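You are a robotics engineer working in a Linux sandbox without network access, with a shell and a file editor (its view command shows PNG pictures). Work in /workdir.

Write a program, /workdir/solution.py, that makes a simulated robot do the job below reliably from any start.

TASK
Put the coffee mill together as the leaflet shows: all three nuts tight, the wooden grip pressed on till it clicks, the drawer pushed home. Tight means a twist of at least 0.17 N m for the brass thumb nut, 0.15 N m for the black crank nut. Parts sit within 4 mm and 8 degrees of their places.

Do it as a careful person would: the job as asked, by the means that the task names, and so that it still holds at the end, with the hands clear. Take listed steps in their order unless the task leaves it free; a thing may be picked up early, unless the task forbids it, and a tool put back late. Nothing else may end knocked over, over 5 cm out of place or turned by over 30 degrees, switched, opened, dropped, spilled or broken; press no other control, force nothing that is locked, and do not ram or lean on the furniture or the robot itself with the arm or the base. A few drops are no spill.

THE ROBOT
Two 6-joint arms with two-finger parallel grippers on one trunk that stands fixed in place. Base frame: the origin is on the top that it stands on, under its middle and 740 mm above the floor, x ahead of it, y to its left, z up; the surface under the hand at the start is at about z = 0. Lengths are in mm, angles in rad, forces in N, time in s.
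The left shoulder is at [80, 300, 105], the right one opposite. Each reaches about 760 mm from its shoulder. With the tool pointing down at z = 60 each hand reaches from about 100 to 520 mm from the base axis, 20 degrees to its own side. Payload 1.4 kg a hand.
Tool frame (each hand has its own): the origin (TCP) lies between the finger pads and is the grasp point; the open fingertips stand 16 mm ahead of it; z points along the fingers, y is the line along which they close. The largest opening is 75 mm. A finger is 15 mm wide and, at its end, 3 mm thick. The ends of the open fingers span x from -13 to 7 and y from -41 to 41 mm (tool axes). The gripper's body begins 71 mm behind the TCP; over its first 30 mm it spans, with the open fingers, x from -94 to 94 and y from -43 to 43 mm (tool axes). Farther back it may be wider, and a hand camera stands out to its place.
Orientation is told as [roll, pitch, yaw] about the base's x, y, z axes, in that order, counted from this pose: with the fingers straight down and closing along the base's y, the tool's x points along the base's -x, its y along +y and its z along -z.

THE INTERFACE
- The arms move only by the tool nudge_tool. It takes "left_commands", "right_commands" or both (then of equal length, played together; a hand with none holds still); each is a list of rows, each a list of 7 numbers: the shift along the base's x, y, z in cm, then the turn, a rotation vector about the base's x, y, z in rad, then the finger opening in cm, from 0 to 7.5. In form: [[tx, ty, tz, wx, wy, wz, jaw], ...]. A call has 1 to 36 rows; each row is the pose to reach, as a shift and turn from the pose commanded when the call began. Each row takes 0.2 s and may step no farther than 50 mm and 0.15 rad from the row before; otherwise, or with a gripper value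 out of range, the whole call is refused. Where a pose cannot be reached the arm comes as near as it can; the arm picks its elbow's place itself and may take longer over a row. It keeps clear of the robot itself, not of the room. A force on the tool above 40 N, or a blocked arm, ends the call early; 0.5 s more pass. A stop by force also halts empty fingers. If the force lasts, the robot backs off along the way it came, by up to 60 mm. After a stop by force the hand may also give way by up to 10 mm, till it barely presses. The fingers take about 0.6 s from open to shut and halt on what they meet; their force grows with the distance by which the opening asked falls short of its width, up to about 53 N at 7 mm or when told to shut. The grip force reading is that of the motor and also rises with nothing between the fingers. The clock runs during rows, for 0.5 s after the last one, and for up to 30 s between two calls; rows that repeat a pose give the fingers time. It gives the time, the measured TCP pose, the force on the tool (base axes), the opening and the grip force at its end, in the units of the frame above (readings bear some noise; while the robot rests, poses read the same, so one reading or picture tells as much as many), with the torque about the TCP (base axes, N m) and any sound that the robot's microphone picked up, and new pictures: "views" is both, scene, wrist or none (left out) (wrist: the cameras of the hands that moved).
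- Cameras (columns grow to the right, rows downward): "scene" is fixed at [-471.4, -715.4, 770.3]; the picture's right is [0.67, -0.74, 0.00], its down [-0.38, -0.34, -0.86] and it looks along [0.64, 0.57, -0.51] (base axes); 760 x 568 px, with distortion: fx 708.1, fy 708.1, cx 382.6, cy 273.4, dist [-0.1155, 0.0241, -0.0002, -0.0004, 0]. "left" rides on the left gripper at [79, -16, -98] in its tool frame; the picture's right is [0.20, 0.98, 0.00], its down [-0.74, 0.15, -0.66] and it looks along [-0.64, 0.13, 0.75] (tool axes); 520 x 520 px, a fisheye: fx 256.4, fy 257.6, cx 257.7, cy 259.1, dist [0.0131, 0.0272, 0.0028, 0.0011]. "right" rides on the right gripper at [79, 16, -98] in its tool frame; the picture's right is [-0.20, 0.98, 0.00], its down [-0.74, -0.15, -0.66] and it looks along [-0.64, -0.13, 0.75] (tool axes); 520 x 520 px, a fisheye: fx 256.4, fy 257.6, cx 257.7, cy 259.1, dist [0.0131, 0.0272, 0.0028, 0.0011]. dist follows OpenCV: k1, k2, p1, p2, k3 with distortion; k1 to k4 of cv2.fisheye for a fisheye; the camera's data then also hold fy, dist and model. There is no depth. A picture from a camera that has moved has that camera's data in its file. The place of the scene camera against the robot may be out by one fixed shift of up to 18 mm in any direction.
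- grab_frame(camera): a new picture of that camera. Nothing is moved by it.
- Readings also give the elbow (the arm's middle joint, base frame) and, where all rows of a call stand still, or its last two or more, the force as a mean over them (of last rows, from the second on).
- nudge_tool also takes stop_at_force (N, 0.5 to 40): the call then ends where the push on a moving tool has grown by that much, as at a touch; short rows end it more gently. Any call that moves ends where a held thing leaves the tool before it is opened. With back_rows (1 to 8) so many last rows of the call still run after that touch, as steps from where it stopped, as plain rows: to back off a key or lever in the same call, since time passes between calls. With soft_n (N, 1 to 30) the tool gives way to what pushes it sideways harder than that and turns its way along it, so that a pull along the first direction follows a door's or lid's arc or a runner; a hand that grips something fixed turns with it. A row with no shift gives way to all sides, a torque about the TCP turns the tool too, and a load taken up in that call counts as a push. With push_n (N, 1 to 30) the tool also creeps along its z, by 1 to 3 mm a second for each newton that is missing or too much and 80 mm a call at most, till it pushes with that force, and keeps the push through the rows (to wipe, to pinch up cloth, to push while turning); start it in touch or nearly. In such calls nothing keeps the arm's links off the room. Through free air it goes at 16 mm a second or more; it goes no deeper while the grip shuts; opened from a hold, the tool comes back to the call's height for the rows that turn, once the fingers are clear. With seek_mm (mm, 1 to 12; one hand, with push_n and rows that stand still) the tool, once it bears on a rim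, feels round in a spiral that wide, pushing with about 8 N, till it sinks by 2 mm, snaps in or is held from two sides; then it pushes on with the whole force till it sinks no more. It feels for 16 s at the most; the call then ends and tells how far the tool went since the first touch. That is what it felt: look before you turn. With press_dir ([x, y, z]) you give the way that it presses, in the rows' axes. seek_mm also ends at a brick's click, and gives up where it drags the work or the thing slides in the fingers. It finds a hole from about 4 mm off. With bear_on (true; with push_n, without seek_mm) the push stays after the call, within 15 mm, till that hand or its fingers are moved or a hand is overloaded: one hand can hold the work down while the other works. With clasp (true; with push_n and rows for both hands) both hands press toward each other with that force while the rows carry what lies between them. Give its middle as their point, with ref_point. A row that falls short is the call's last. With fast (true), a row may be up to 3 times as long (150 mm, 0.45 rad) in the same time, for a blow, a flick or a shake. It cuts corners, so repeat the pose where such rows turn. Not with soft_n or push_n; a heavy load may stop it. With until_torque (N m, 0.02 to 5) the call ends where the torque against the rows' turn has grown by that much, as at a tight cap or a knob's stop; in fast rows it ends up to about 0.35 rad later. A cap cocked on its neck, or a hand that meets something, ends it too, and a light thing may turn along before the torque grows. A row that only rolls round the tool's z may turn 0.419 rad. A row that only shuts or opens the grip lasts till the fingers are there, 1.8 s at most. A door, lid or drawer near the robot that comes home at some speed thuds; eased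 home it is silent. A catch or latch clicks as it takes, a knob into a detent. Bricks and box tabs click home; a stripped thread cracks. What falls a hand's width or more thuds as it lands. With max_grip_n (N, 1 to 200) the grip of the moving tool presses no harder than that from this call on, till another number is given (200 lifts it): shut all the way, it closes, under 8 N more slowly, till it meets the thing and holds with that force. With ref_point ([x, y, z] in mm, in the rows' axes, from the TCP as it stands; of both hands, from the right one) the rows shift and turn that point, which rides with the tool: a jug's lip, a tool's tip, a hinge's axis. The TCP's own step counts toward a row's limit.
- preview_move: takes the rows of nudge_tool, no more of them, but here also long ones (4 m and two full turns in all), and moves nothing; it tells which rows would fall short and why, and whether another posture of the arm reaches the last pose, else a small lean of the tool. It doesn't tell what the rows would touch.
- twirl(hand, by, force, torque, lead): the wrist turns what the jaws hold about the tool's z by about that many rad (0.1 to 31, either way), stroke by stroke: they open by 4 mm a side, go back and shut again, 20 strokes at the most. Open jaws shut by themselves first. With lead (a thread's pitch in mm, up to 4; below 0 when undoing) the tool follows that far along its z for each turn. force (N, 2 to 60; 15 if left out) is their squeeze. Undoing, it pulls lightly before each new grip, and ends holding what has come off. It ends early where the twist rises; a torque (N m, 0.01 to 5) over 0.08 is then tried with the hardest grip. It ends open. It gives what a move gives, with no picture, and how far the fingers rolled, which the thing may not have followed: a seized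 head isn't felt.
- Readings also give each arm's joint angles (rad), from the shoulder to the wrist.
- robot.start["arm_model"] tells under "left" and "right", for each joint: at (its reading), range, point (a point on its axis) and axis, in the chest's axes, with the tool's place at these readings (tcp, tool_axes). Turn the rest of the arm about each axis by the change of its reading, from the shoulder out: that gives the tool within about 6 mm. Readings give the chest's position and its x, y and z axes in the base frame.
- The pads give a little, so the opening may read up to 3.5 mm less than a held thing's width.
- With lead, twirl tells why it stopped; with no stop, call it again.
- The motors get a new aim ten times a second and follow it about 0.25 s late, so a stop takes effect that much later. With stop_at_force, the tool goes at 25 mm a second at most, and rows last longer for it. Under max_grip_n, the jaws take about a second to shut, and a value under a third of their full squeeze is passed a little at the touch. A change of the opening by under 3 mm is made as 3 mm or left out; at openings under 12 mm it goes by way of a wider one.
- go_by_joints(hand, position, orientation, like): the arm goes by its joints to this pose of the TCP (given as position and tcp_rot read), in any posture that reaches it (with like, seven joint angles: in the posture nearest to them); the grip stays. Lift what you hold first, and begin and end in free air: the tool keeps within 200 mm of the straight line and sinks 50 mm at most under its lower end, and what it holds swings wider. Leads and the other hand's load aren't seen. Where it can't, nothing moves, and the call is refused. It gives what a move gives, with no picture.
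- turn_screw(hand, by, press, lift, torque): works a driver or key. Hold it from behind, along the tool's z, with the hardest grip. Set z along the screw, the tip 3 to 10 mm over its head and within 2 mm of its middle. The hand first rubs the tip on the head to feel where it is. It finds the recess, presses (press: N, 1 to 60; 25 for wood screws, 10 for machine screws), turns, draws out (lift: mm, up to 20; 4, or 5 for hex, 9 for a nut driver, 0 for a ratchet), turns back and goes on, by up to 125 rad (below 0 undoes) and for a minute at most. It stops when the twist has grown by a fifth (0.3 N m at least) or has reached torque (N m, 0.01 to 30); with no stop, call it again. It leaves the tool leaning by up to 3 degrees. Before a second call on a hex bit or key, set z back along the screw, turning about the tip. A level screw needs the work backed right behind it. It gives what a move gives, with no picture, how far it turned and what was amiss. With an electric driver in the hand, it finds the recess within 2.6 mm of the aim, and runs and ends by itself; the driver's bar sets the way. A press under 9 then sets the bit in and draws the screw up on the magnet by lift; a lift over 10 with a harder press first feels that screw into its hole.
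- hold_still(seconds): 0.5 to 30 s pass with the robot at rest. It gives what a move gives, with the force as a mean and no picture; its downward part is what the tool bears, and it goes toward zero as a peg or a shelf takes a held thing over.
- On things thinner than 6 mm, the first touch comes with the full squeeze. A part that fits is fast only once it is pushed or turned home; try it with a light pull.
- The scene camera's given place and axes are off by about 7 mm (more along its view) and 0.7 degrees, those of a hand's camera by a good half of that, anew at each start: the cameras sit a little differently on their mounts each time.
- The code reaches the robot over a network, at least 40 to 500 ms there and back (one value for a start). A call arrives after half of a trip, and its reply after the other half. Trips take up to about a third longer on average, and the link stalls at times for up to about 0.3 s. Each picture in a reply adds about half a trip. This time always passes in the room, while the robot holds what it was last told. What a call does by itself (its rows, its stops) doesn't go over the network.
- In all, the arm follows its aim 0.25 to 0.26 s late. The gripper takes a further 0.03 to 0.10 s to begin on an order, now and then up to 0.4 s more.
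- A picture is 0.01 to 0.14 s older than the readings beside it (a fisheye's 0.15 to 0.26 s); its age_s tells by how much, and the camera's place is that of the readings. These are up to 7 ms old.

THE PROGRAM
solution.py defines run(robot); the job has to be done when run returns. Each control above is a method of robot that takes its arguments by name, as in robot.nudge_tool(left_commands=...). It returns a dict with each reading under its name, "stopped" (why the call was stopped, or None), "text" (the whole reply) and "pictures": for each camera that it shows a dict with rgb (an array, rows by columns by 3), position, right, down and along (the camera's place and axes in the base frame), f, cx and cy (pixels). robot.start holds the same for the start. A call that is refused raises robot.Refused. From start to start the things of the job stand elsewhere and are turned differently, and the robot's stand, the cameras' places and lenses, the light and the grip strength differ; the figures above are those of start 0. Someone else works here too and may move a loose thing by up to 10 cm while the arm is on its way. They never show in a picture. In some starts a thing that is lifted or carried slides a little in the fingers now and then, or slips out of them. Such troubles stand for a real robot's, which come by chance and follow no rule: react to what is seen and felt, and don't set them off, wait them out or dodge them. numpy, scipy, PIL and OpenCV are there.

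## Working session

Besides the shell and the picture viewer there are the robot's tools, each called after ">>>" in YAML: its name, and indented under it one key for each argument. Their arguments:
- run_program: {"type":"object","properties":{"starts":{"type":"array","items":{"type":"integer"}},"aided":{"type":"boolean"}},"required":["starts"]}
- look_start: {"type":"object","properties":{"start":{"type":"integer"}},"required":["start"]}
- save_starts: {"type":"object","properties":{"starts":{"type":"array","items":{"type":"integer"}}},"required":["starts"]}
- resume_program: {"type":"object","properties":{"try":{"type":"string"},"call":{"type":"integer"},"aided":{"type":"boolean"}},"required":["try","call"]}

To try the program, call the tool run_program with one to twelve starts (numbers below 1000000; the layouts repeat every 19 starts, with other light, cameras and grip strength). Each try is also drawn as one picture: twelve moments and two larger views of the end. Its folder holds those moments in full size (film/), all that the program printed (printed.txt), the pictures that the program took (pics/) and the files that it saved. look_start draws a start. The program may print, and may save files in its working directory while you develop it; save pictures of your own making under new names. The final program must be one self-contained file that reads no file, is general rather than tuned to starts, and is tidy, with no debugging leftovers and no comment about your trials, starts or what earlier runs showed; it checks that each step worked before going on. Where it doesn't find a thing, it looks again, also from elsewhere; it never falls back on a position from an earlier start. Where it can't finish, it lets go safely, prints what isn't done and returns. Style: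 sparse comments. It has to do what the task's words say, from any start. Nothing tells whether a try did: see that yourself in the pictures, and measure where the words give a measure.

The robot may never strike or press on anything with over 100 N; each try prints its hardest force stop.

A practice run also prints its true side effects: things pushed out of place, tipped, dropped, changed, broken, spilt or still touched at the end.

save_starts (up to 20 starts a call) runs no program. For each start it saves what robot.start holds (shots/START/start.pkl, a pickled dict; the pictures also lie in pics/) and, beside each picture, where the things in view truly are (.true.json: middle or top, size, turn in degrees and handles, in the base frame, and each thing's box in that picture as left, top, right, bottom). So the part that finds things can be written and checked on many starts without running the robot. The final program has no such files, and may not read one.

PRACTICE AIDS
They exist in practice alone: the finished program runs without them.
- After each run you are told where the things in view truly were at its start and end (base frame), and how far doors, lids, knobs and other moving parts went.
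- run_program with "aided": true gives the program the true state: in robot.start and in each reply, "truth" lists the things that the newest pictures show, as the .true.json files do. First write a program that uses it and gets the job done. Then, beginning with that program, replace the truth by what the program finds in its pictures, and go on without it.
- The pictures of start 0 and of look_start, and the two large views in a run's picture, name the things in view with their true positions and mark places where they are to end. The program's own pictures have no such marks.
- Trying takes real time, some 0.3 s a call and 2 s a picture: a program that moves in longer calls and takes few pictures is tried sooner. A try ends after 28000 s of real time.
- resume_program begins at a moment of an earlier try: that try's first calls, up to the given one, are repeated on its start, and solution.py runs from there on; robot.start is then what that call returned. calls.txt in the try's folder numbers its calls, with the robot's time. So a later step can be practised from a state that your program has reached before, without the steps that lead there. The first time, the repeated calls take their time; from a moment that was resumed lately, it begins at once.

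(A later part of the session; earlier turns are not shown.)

View /tmp/a.png

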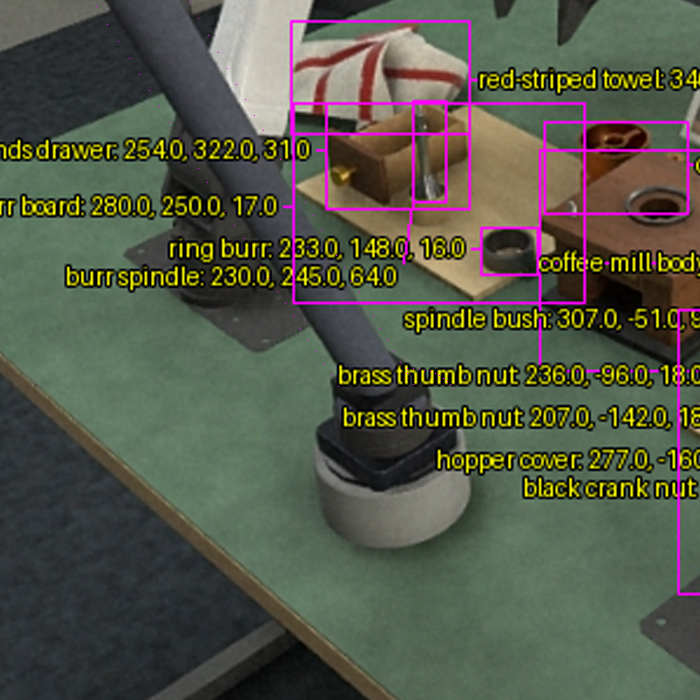

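```bash
cd /workdir/dev && wc -l *.py && cat modules.txt
```

```text
   318 arm.py
    57 ba.py
    11 build.py
   108 calib.py
    37 cam.py
    62 dev.py
    25 ex4.py
    31 fb.py
   205 find.py
   134 handle.py
   321 job.py
   115 kin.py
    18 mont.py
    44 off.py
   129 parts.py
   156 plan.py
    16 plot.py
    52 shp.py
   147 solids.py
   273 survey.py
    10 t1.py
     6 t10.py
     6 t10b.py
    10 t11.py
     9 t12.py
    15 t13.py
    24 t14.py
     7 t15.py
    16 t16.py
     9 t17.py
    10 t18.py
     7 t19.py
    28 t2.py
    17 t20.py
    10 t21.py
    52 t3.py
    13 t4.py
    13 t5.py
    20 t6.py
    22 t7.py
     9 t8.py
    22 t9.py
    36 tools.py
   157 view.py
    53 wb.py
    22 wb2.py
    70 world.py
     4 x1.py
    14 x2.py
    20 x3.py
  2970 total
kin cam solids view parts arm calib find world plan survey handle job
```

```bash
cd /workdir/dev && cat job.py
```

```text
PITCH = 1.0
SEATED = vec(0.7, 0.7, 4, 0.05, 0.05, 0.05)
TOUCH = np.zeros(3)
ASIDE = [np.zeros(3)] * 2 + [rz(2.4 * k)[:, 0] * (1 + 0.13 * k) for k in range(8)]


class Job(Handler):
    watched = False

    def park(self, arm):
        self.watched = False
        super().park(arm)

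    def seat(self, name):
        T = pose(p=UP * SEATS[kind(name)].height)
        if name == 'grip':
            return self.world.things['crank'] @ shifted(T, (CRANK_ARM, 0, 0))
        if name == 'hopper':
            T = T @ pose(rz(np.pi / 4))
        if kind(name) == 'nut':
            T = shifted(T, STUDS[int(name[3]) - 1])
        return self.world.things['body'] @ T

    def height(self, arm):
        return arm.part[2, 3] - self.seat(arm.held)[2, 3]

    def bring(self, name, turns=(0,), extra=lambda arm, T, grasp, obstacles: 0):
        """Fetches a part to just above its seat. Returns the arm, and the hand's pose for each height above it."""
        sort, (_, gates, short) = kind(name), SEATS[kind(name)]
        lowest = short if name == 'washer' else 0

        def planner(start):
            obstacles = Obstacles(self.scene(name))
            goals = [self.seat(name) @ pose(rz(turn), UP * lowest) for turn in turns]

            def cost(arm, T, grasp):
                place = place_cost(arm, T, grasp.width, obstacles, UP * (gates[0] + 14 - lowest))
                return place and total([place, extra(arm, T, grasp, obstacles)])

            return plan_carry(self.arms, sort, start, grasps(sort), lambda g: [T for goal in goals for T in spun(sort, goal, g.pose)],
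                              cost, obstacles)

        plan = self.fetch(name, planner)
        arm, spin = plan.arm, pose(rz(heading_of(inv(self.seat(name)) @ plan.place @ inv(plan.grasp.pose))))

        def aim(height):
            return shifted(self.seat(name) @ spin @ arm.grasp, UP * height)

        self.go(arm, aim(gates[0] + 14), boards=False)
        self.watched = self.watch(arm, [aim(gates[0] + 14), aim(30), aim(lowest)], self.seat(name)[:3, 3] + gates[0] * UP)
        return arm, aim

    def measure(self, arm, slip=0.3):
        """Where the held part is, counted from its seat."""
        self.observe(arm, False, slip)
        if self.watched:
            self.cross_check(arm)
        off = arm.part[:3, 3] - self.seat(arm.held)[:3, 3]
        #D note('   at', off, np.degrees(tilt_of(arm.part)), arm.get('contact_force'), [t[:4] for t in truth(self, TRUE[kind(arm.held)]) if t[0][2] > 60])
        return off

    def line_up(self, arm, aim, height, aside):
        """Comes down to a height above the seat, correcting sideways by what the pictures show."""
        for above in (5, 3.5, 2.2, 1, 0):
            arm.line(shifted(aim(height + above), aside), 4, look=True)
            if np.hypot(*(self.measure(arm) - aside)[:2]) < 0.7:
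                break

    def lower(self, arm, height):
        arm.slide(shifted(arm.tool, (height - self.height(arm)) * UP), 2, look=True, push=TOUCH, stop_at_force=13)
        return self.measure(arm, 0.8)

    def insert(self, arm, aim, gates, end):
        """Lowers the held part through its gates, trying again a little to the side where it is held up."""
        for gate in gates:
            for aside in ASIDE:
                self.line_up(arm, aim, gate + 1.5, aside)
                off = self.lower(arm, max(gate - 3.5, end - 0.7))
                if gate == gates[-1] and end + 1.5 < off[2] < gate - 1.3:
                    off = self.lower(arm, end - 1)
                if off[2] < (min(end + 2.2, gate - 1.3) if gate == gates[-1] else gate - 1.5) and np.hypot(*off[:2]) < 3:
                    break
                #D note('   HELD UP')
                arm.line(shifted(arm.tool, (gate + 9 - off[2]) * UP), 4, look=True)
                self.observe(arm, False, search=True)
            else:
                raise Trouble(f'the {LABELS[kind(arm.held)]} does not go down')

    def let_go(self, arm, height=0.0):
        """Leaves the held part on the mill and checks that it is at that height above its seat."""
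        name = arm.held
        seat = self.seat(name)
        self.world.mark_fitted(name, seat @ pose(rz(heading_of(inv(seat) @ arm.part)), UP * height))
        arm.release(4)
        self.check(arm, name, height)

    def check(self, arm, name, height=0.0):
        arm.line(shifted(arm.tool, UP * 30), 7, look=True)
        score = self.observe(arm, False, **{name: SEATED}).score[name]
        off = change(self.seat(name), self.world.things[name])[:3] - UP * height
        #D note('check', name, score, off, np.degrees(tilt_of(self.world.things[name])), [t[:4] for t in truth(self, TRUE[kind(name)]) if t[0][2] > 60])

    def put_on(self, name):
        arm, aim = self.bring(name)
        self.insert(arm, aim, SEATS[name].gates, SEATS[name].short + 3 * (name == 'washer'))
        self.let_go(arm)

    def start_nut(self, name):
        """Sets a nut on its thread and gives it a first turn."""
        _, gates, short = SEATS[kind(name)]

        def stroke(arm, T, grasp, obstacles):
            angle = span(arm, shifted(T, short * UP), self.seat(name)[:3, 3], grasp.width, obstacles, -2.4)
            return 5 / angle if angle > 0.95 else None

        arm, aim = self.bring(name, extra=stroke)
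        self.insert(arm, aim, gates, short)
        self.use(arm)
        centre = self.seat(name)[:3, 3]
        angle = span(arm, aim(short), centre, arm.gap, self.obstacles(arm), -2.4)
        arm.swing(centre, -angle, 0.5, push=-2 * UP, until_torque=0.2)
        #D note('   first stroke', angle, arm.reply['stopped'], arm.part[:3, 3] - centre, arm.get('contact_force'))
        self.let_go(arm, short)

    def tighten(self, name, torque, plan):
        """Screws a nut down stroke by stroke, till two firm strokes in a row have met the torque."""
        arm, width, stroke, world = plan.arm, plan.grasp.width, plan.cost, self.world
        hold = inv(self.seat(name)) @ plan.place
        arm.jaw = opened(width)
        self.go(arm, shifted(plan.place, 35 * UP), boards=False, **{name: SEATED})
        height = np.clip(world.things[name][2, 3] - self.seat(name)[2, 3], 0, 7)
        arm.line(shifted(self.seat(name) @ hold, (height + 10) * UP), look=True)
        self.observe(arm, False, **{name: SEATED * 0.5})
        centre, start, firm, met = self.seat(name)[:3, 3], self.seat(name) @ hold, False, 0
        #D note('tighten', name, arm.side, stroke, plan.grasp.tilt, height)
        arm.line(shifted(start, height * UP), 4)
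        for _ in range(int(56 / stroke) + 8):
            arm.settle(shifted(start, height * UP), 2.0, 1)
            arm.set_jaw(0, 60 if firm else 15)
            if abs(arm.gap - width) > 4:
                raise Trouble(f'the fingers missed the {LABELS[kind(name)]}')
            if firm:
                stop = arm.swing(centre, -min(stroke, 1.1), step=0.028, until_torque=torque)
            else:
                stop = arm.swing(centre, -stroke, stroke / 2 / np.pi * PITCH + 0.6, until_torque=0.14)
            angle = wrap(heading_of(start @ inv(arm.tool)) - stroke / 2) + stroke / 2
            #D note('   turn', _, firm, stop and stop[:60], angle, (arm.tool @ inv(plan.grasp.pose))[:3, 3] - centre, arm.get('contact_force'), arm.get('torque')[2], arm.gap)
            arm.set_jaw(opened(width))
            met = met + 1 if firm and stop and 'torque' in stop else 0
            if met == 2:
                world.mark_fitted(name, self.seat(name))
                return self.check(arm, name)
            #D if stop: arm.snap(); note('   true', [t[:4] for t in truth(self, TRUE[kind(name)]) + truth(self, 'mill crank') if t[0][2] > 60])
            firm, height = bool(stop), max(height - angle / 2 / np.pi * PITCH, 0)
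            arm.trace([turned(shifted(start, height * UP), -a, centre) for a in np.linspace(angle, 0, int(abs(angle) / 0.11) + 2)[1:]])
        raise Trouble(f'the {LABELS[kind(name)]} does not come tight')

    def screw_on_nut(self, name):
        if name not in self.world.fitted:
            self.start_nut(name)
        plan = plan_strokes(self.arms, 'nut', self.seat(name), Obstacles(self.scene(name)))
        if plan.cost < 0.5:
            raise Trouble('no hand can turn the thumb nut')
        self.use(plan.arm)
        self.tighten(name, 0.3, plan)

    def far_side(self):
        """The heading from the spindle toward the shoulder that is farther from it."""
        centre = self.seat('crank')[:3, 3]
        x, y, _ = shoulder(self.other(self.nearest(centre)).side) - centre
        return np.arctan2(y, x + 130)

    def put_on_crank(self):
        """Rests the crank on the spindle's square, and turns it till it drops on."""
        _, gates, short = SEATS['crank']
        centre, quarter = self.seat('crank')[:3, 3], 1.75

        def swing(arm, T, grasp, obstacles):
            if span(arm, shifted(T, 3 * UP), centre, grasp.width, obstacles, -quarter) == quarter:
                return 3 * wrap(heading_of(T @ inv(grasp.pose)) - quarter - self.far_side()) ** 2

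        arm, aim = self.bring('crank', np.arange(24) * np.pi / 12, swing)
        self.insert(arm, aim, gates, short)
        self.use(arm).swing(self.seat('crank')[:3, 3], -quarter, step=0.05, push_n=4, press_dir=[0, 0, -1])
        #D note('   swung', self.height(arm))
        arm.play([vec(0, 0, 1.5, 0, 0, 0)])
        if self.lower(arm, -1)[2] > 3:
            raise Trouble("the crank does not drop onto the spindle's square")
        self.let_go(arm)

    def find_crank(self):
        """Looks which way the crank points."""
        world, centre, views = self.world, self.seat('crank')[:3, 3], []
        near = self.nearest(centre)
        for arm in (near, self.other(near), near):
            views.append(self.look_at(arm, centre + 10 * UP, views, far=200))
            world.turn_crank(0)
            merit, angle = crank_turn(views[-1], world)
            if merit > 1.2:
                return world.turn_crank(angle)
        raise Trouble('the crank was not seen on the spindle')

    def fork(self, arm, crank, obstacles):
        """The best pose for open fingers on both sides of the crank's end."""
        def cost(option):
            T, price = option
            return total([price, *(strain(arm, backed(T, by), [30], obstacles, 1.5) for by in (0, 45))])

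        frames = [(hand_frame(np.pi + yaw, tilt), 3 * yaw ** 2 + 3 * (tilt - 1.2) ** 2)
                  for yaw in (0, -0.3, 0.3, -0.55, 0.55) for tilt in (0.7, 0.95, 1.2, 1.45)]
        _, best = cheapest([(backed(crank @ pose(R, (CRANK_ARM, 0, 11)), 2), price) for R, price in frames], cost)
        return best and best[0]

    def plan_cap(self):
        plans = []
        for arm in self.arms:
            T = self.fork(arm, self.world.things['crank'], Obstacles(self.scene()))
            if T is not None:
                obstacles = Obstacles(self.scene('cap') + arm.bulk(arm.solve(T), 30))
                plans.append((plan_strokes([self.other(arm)], 'cap', self.seat('cap'), obstacles), arm, T))
        return max((p for p in plans if p[0].cost > 1.3), key=lambda p: p[0].cost, default=None)

    def screw_on_cap(self):
        world = self.world
        if 'cap' not in world.fitted:
            self.start_nut('cap')
        self.find_crank()
        found = self.plan_cap()
        if found is None:
            self.turn_crank(self.far_side())
            found = self.plan_cap()
        if found is None:
            raise Trouble('no hand can hold the crank while the other turns its nut')
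        plan, helper, T = found
        fork = inv(world.things['crank']) @ T
        self.use(helper).jaw = 56
        self.go(helper, backed(T, 45), boards=False)
        helper.line(backed(world.things['crank'] @ fork, 25), look=True)
        self.observe(helper, False)
        helper.line(world.things['crank'] @ fork, 4)
        helper.set_jaw(0, 10)
        #D note('fork', helper.gap)
        if helper.gap < 4:
            raise Trouble("the fingers missed the crank's end")
        helper.set_jaw(helper.gap + 4)
        self.tighten('cap', 0.28, plan)
        self.park(plan.arm)
        helper.set_jaw(44)
        helper.line(backed(helper.tool, 45))

    def turn_crank(self, heading):
        """Takes the crank by its end and turns it, in as many goes as it takes."""
        world = self.world
        for _ in range(6):
            crank, centre = world.things['crank'], self.seat('crank')[:3, 3]
            angle = wrap(heading - heading_of(crank))
            #D note('turn crank', np.degrees(angle))
            if abs(angle) < 0.05:
                return
            name = 'grip' if 'grip' in world.fitted else 'crank'
            point, width = ((CRANK_ARM, 0, 35), 28.8) if name == 'grip' else ((CRANK_ARM, 0, 20), 7.9)
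            obstacles = Obstacles(self.scene('crank', 'grip'))

            def cost(option):
                arm, T = option
                place = place_cost(arm, T, opened(width), obstacles, 40 * UP)
                return place and place + 12 * (abs(angle) - span(arm, T, centre, width, obstacles, angle))

            poses = [backed(crank @ pose(hand_frame(yaw, tilt), point), 11) for yaw in np.arange(18) * np.pi / 9 for tilt in (0.3, 0.55, 0.8, 1.05)]
            _, best = cheapest([(arm, T) for arm in self.arms for T in poses], cost)
            if best is None:
                break
            arm, T = best
            hold, turn = inv(crank) @ T, np.sign(angle) * span(arm, T, centre, width, obstacles, angle)
            self.use(arm).jaw = opened(width, 10)
            self.go(arm, shifted(T, 40 * UP), boards=False)
            arm.line(world.things['crank'] @ hold, 5)
            arm.set_jaw(0, 12)
            start = arm.tool
            arm.swing(self.seat('crank')[:3, 3], turn, step=0.07, stop_at_force=20)
            world.turn_crank(heading_of(arm.tool @ inv(start)))
            arm.set_jaw(opened(width))
            arm.line(shifted(arm.tool, 40 * UP), 7, look=True)
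            self.observe(arm, False)
        raise Trouble('the crank could not be turned')

    def press_on_grip(self):
        world = self.world
        self.find_crank()
        arm, aim = self.bring('grip')
        self.line_up(arm, aim, 18.5, ASIDE[0])
        #D checkpoint(self, 'gripover')
        #D for h in (13, 10, 7, 5, 3):
        #D     off = self.lower(arm, h)
        #D     if off[2] > h + 1.5: break
        self.let_go(arm, off[2])
        #D checkpoint(self, 'gripon')
        seat, obstacles = self.seat('grip'), Obstacles(self.scene('grip'))

        def cost(option):
            arm, grasp, T = option
            place = place_cost(arm, T, opened(grasp.width), obstacles, 45 * UP)
            return place and place + 0.1 * np.sum(give(arm.side, arm.solve(T), -100 * UP) ** 2 * 100)

        price, (arm, grasp, T) = cheapest([(arm, g, T) for arm in self.arms for g in grasps('grip', range(5, 45, 5), [4])
                                           for T in spun('grip', seat, g.pose)], cost)
        #D note('press plan', price, arm.side, grasp.tilt, give(arm.side, arm.solve(T), -20 * UP))
        hold = inv(seat) @ T
        self.use(arm).jaw = opened(grasp.width)
        self.go(arm, shifted(T, 45 * UP), boards=False, grip=SEATED)
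        arm.line(world.things['grip'] @ pose(rz(heading_of(inv(world.things['grip']) @ seat))) @ hold, 5)
        arm.set_jaw(0, 60)
        #D start = arm.q
        #D for f in (4, 8, 12, 16, 20, 25, 30):
        #D     arm.follow([start] * 3, push=-f * UP, look=True); note('press', f, change(arm.real(start), arm.tool), arm.get('contact_force'), {k: v for k, v in arm.reply.items() if k not in _USUAL and 'mean' not in k and 'allow' not in k}, [t[:4] for t in truth(self, 'body') + truth(self, 'grip') + truth(self, 'mill crank')])
        arm.release(7)
        self.check(arm, 'grip')


def run(robot):
    job = Job(robot)
```

```bash
cd /workdir/dev && cat kin.py cam.py solids.py
```

```text
import numpy as np
import cv2
from collections import namedtuple
from functools import lru_cache
from scipy.spatial import ConvexHull
from scipy.spatial.transform import Rotation

UP = np.array([0.0, 0.0, 1.0])
DOWN = np.diag([-1.0, 1.0, -1.0])
WRIST_TO_TCP = np.array([44.0, 0.0, 166.3])
Q_LOW = np.array([-2.5, -1.5, 0.06, -1.53, -1.5, -2.05])
Q_HIGH = np.array([2.5, 2.03, 3.0, 1.53, 1.5, 2.05])


def vec(*a):
    return np.array(a, float)


def unit(v):
    return v / np.linalg.norm(v)


def rot(w):
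    return cv2.Rodrigues(np.asarray(w, float))[0]


def rotvec(R):
    return Rotation.from_matrix(R).as_rotvec()


def rx(a):
    c, s = np.cos(a), np.sin(a)
    return np.array([[1, 0, 0], [0, c, -s], [0, s, c]])


def ry(a):
    c, s = np.cos(a), np.sin(a)
    return np.array([[c, 0, s], [0, 1, 0], [-s, 0, c]])


def rz(a):
    c, s = np.cos(a), np.sin(a)
    return np.array([[c, -s, 0], [s, c, 0], [0, 0, 1]])


def wrap(a, period=2 * np.pi):
    return (a + period / 2) % period - period / 2


def pose(R=np.eye(3), p=(0, 0, 0)):
    T = np.eye(4)
    T[:3, :3], T[:3, 3] = R, p
    return T


def inv(T):
    return pose(T[:3, :3].T, -T[:3, :3].T @ T[:3, 3])


def apply(T, pts):
    return np.asarray(pts, float) @ T[:3, :3].T + T[:3, 3]


def heading_of(T):
    return np.arctan2(T[1, 0], T[0, 0])


def shoulder(side):
    return vec(60, 300 if side == 'left' else -300, 105)


def forward(side, q):
    A = rz(q[0])
    elbow = shoulder(side) + A @ (vec(20, 0, 0) + ry(q[1]) @ vec(0, 0, 264))
    pitch = elbow + A @ ry(q[1] + q[2]) @ vec(-60, 0, 245)
    B = A @ ry(q[1] + q[2] + q[3])
    R = B @ rx(q[4]) @ rz(q[5])
    return pose(R, pitch + 74 * B[:, 2] + R @ WRIST_TO_TCP)


def inverse(side, T):
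    R = T[:3, :3]
    w = T[:3, 3] - R @ WRIST_TO_TCP - shoulder(side)
    q1 = np.arctan2(w[1], w[0])
    L = rz(-q1) @ R
    q5 = -np.arcsin(np.clip(L[1, 2], -1, 1))
    s = np.arctan2(L[0, 2], L[2, 2]) % (2 * np.pi)
    q6 = np.arctan2(L[1, 0], L[1, 1])
    r, z = np.hypot(w[0], w[1]) - 20 - 74 * np.sin(s), w[2] - 74 * np.cos(s)
    a, b = 264.0, np.hypot(60, 245)
    c = (r * r + z * z - a * a - b * b) / (2 * a * b)
    if abs(c) > 0.995:
        return None
    bend = np.arccos(c)
    q2 = np.arctan2(r, z) - np.arctan2(b * np.sin(bend), a + b * c)
    q3 = bend + np.arctan2(60, 245)
    return vec(q1, q2, q3, s - q2 - q3, q5, q6)


def margin(q):
    return -9.0 if q is None else min((q - Q_LOW).min(), (Q_HIGH - q).min())


def hand_frame(yaw, tilt=0.0, roll=0.0):
    return rz(yaw) @ ry(-tilt) @ DOWN @ rz(roll)


def read_pose(r, side):
    return pose(Rotation.from_euler('xyz', r[side + '_tcp_rot']).as_matrix() @ DOWN, r[side + '_position'])


def read_joints(r, side):
    a = r[side + '_joint angles']
    s = -1 if side == 'left' else 1
    return vec(s * a[0], a[1], a[3], a[4], s * (a[5] - np.pi / 2), s * a[6])
class Lens:
    def __init__(self, pic):
        self.f = vec(pic['f'], pic.get('fy', pic['f']))
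        self.c = vec(pic['cx'], pic['cy'])
        self.k = np.array(pic.get('dist', np.zeros(5)), float)
        self.fisheye = pic.get('model') == 'fisheye'

    def radius(self, t):
        k, t2 = self.k, t * t
        return t * (1 + t2 * (k[0] + t2 * (k[1] + t2 * (k[2] + t2 * k[3]))))

    def project(self, P):
        P = np.asarray(P, float)
        if self.fisheye:
            r = np.maximum(np.hypot(P[..., 0], P[..., 1]), 1e-9)
            xy = P[..., :2] * (self.radius(np.arctan2(r, P[..., 2])) / r)[..., None]
        else:
            xy = P[..., :2] / np.maximum(P[..., 2:], 1e-3)
            r2 = np.minimum((xy * xy).sum(-1, keepdims=True), 1.5)
            xy = xy * (1 + r2 * (self.k[0] + r2 * self.k[1]))
        return xy * self.f + self.c

    def rays(self, uv):
        xy = (np.asarray(uv, float) - self.c) / self.f
        d = np.maximum(np.hypot(xy[..., 0], xy[..., 1]), 1e-9)
        t = d.copy()
        for _ in range(12):
            t = t * d / (self.radius(t) if self.fisheye else t * (1 + t * t * (self.k[0] + t * t * self.k[1])))
        if not self.fisheye:
            t = np.arctan(t)
        return np.concatenate([xy * (np.sin(t) / d)[..., None], np.cos(t)[..., None]], -1)


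def camera_pose(pic):
    R = np.array([pic['right'], pic['down'], pic['along']], float).T
    u, _, vt = np.linalg.svd(R)
    return pose(u @ vt, pic['position'])
class Lathe:
    """Solid of revolution about z; the (r, z) outline runs anticlockwise."""

    def __init__(self, outline, at=(0, 0, 0), R=np.eye(3)):
        self.T = pose(R, at)
        self.Ti = inv(self.T)
        self.a = np.array(outline, float)
        self.d = np.roll(self.a, -1, 0) - self.a
        self.length = np.linalg.norm(self.d, axis=1)
        self.n = np.c_[self.d[:, 1], -self.d[:, 0]] / self.length[:, None]
        self.crease = (self.n * np.roll(self.n, 1, 0)).sum(1) < 0.85
        self.low = self.a[:, 1].min() - 1
        grid = np.zeros((int((self.a[:, 1].max() - self.low + 2) * 4), int(self.a[:, 0].max() * 4 + 8)), np.uint8)
        cv2.fillPoly(grid, [np.round((self.a - [0, self.low]) * 64).astype(np.int32)], 1, shift=4)
        self.grid = cv2.erode(grid, np.ones((5, 5), np.uint8)) > 0
        ring = np.arange(16) * np.pi / 8
        self.corners = apply(self.T, [(r * np.cos(t), r * np.sin(t), z) for r, z in self.a for t in ring])

    def inside(self, P):
        P = apply(self.Ti, P)
        h, w = self.grid.shape
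        i = np.clip((P[..., 2] - self.low) * 4 + 0.5, 0, h - 1).astype(int)
        j = np.minimum(np.hypot(P[..., 0], P[..., 1]) * 4 + 0.5, w - 1).astype(int)
        return self.grid[i, j]

    def edges(self, eye, step):
        """Edge samples seen from the eye: points, tangents, kinds (0 none, 1 crease, 2 contour)."""
        e = apply(self.Ti, eye)
        rho, phi = np.hypot(e[0], e[1]) + 1e-6, np.arctan2(e[1], e[0])
        offset = self.n[:, 1] * (e[2] - self.a[:, 1]) - self.n[:, 0] * self.a[:, 0]
        i, u = spread(np.where(self.a[:, 0] > 0.1, np.maximum(2 * np.pi * self.a[:, 0] / step, 10), 0))
        t = phi + 2 * np.pi * u
        here = self.n[i, 0] * rho * np.cos(t - phi) + offset[i] > 0
        last = self.n[i - 1, 0] * rho * np.cos(t - phi) + offset[i - 1] > 0
        P = [np.c_[self.a[i, 0] * np.cos(t), self.a[i, 0] * np.sin(t), self.a[i, 1]]]
        D = [np.c_[-np.sin(t), np.cos(t), 0 * t]]
        kind = [np.where(here != last, 2, here & self.crease[i])]
        wall = (np.abs(self.n[:, 0]) > 0.05) & (self.a[:, 0] + self.d[:, 0] / 2 > 0.1)
        i, u = spread(np.where(wall, self.length / step + 0.5, 0))
        c = -offset[i] / (self.n[i, 0] * rho)
        r, z = (self.a[i] + self.d[i] * u[:, None]).T
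        dr, dz = (self.d[i] / self.length[i, None]).T
        for sign in (-1, 1):
            t = phi + sign * np.arccos(np.clip(c, -1, 1))
            P.append(np.c_[r * np.cos(t), r * np.sin(t), z])
            D.append(np.c_[dr * np.cos(t), dr * np.sin(t), dz])
            kind.append(2 * ((np.abs(c) < 1) & (self.n[i, 0] > 0)))
        return apply(self.T, np.vstack(P)), np.vstack(D) @ self.T[:3, :3].T, np.concatenate(kind)


class Hull:
    """Convex solid spanned by its corners."""

    def __init__(self, corners):
        self.corners = np.array(corners, float)
        hull = ConvexHull(self.corners)
        self.planes = np.unique(hull.equations.round(5), axis=0)
        ends, faces = [], []
        for f, around in enumerate(hull.neighbors):
            for k, g in enumerate(around):
                if g > f and hull.equations[f, :3] @ hull.equations[g, :3] < 0.9999:
                    ends.append(sorted(np.delete(hull.simplices[f], k)))
                    faces.append(hull.equations[[f, g]])
        order = sorted(range(len(ends)), key=ends.__getitem__)
        ends, self.faces = self.corners[np.array(ends)[order]], np.array(faces)[order]
        self.a, self.d = ends[:, 0], ends[:, 1] - ends[:, 0]
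        self.length = np.linalg.norm(self.d, axis=1)
        self.crease = (self.faces[:, 0, :3] * self.faces[:, 1, :3]).sum(1) < 0.85

    def inside(self, P):
        return (P @ self.planes[:, :3].T + self.planes[:, 3]).max(-1) < -0.35

    def edges(self, eye, step):
        front = self.faces[..., :3] @ eye + self.faces[..., 3] > 0
        kind = np.where(front[:, 0] != front[:, 1], 2, front[:, 0] & self.crease)
        i, u = spread(self.length / step + 0.5)
        kind = np.minimum(kind[i], self.limit[i, (u * 40).astype(int)])
        return self.a[i] + self.d[i] * u[:, None], self.d[i] / self.length[i, None], kind

    def join(self, shape):
        """Drops edges that run flush into a neighbouring solid."""
        P = self.a[:, None] + self.d[:, None] * ((np.arange(40) + 0.5) / 40)[:, None]
        n, m = 0.7 * self.faces[:, None, 0, :3], 0.7 * self.faces[:, None, 1, :3]
        covered = shape.inside(P + n - m) | shape.inside(P - n + m)
        self.limit = np.where(covered, shape.inside(P + n + m), 2)


def spread(counts):
    counts = counts.astype(int)
    i = np.repeat(np.arange(len(counts)), counts)
    return i, (np.arange(len(i)) - (np.cumsum(counts) - counts)[i] + 0.5) / counts[i]


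def box(x0, x1, y0, y1, z0, z1):
    return Hull([(x, y, z) for x in (x0, x1) for y in (y0, y1) for z in (z0, z1)])


def tube(inner, outer, z0, z1, at=(0, 0, 0)):
    return Lathe([(inner, z0), (outer, z0), (outer, z1), (inner, z1)], at)


class Shape:
    def __init__(self, *solids):
        self.solids = solids
        self.corners = np.vstack([s.corners for s in solids])
        self.low, self.high = self.corners.min(0), self.corners.max(0)
        self.middle = (self.low + self.high) / 2
        self.radius = np.linalg.norm(self.corners - self.middle, axis=1).max()
        self.bounds = [(s.corners.min(0) - 0.5, s.corners.max(0) + 0.5) for s in solids]
        self.steps = [round(np.linalg.norm(high - low) / 45, 1) for low, high in self.bounds]
        for s in solids:
            if isinstance(s, Hull):
                s.join(self)

    def inside(self, P):
        flat = P.reshape(-1, 3)
        hit = np.zeros(len(flat), bool)
        for s, (low, high) in zip(self.solids, self.bounds):
            near = np.flatnonzero((flat[:, 2] > low[2]) & (flat[:, 2] < high[2]))
            near = near[((flat[near] > low) & (flat[near] < high)).all(1)]
            if len(near):
                hit[near] |= s.inside(flat[near])
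        return hit.reshape(P.shape[:-1])

    def hides(self, P, eye):
        """Which points are hidden from the eye by this shape (both in its frame)."""
        far = np.linalg.norm(eye - P, axis=1)
        ray = (eye - P) / far[:, None]
        ray[np.abs(ray) < 1e-6] = 1e-6
        a, b = (self.low - P) / ray, (self.high - P) / ray
        t0, t1 = np.maximum(np.minimum(a, b).max(1), 0.7), np.minimum(np.maximum(a, b).min(1), far)
        hidden, k = np.zeros(len(P), bool), np.flatnonzero(t1 > t0)
        if len(k):
            u = np.linspace(0, 1, int(min(14 + (t1 - t0).max() / 2, 60))) ** 1.5
            t = t0[k, None] + (t1 - t0)[k, None] * u
            hidden[k] = self.inside(P[k, None] + ray[k, None] * t[..., None]).any(1)
        return hidden

    def all_edges(self, eye, step):
        found = [s.edges(eye, max(step, least)) for s, least in zip(self.solids, self.steps)]
        return [np.concatenate(a) for a in zip(*found)]

    def edges(self, eye, step):
        P, D, kind = self.all_edges(eye, step)
        k = np.flatnonzero(kind)
        k = k[~self.hides(P[k], eye)]
        return P[k], D[k], kind[k], k
```

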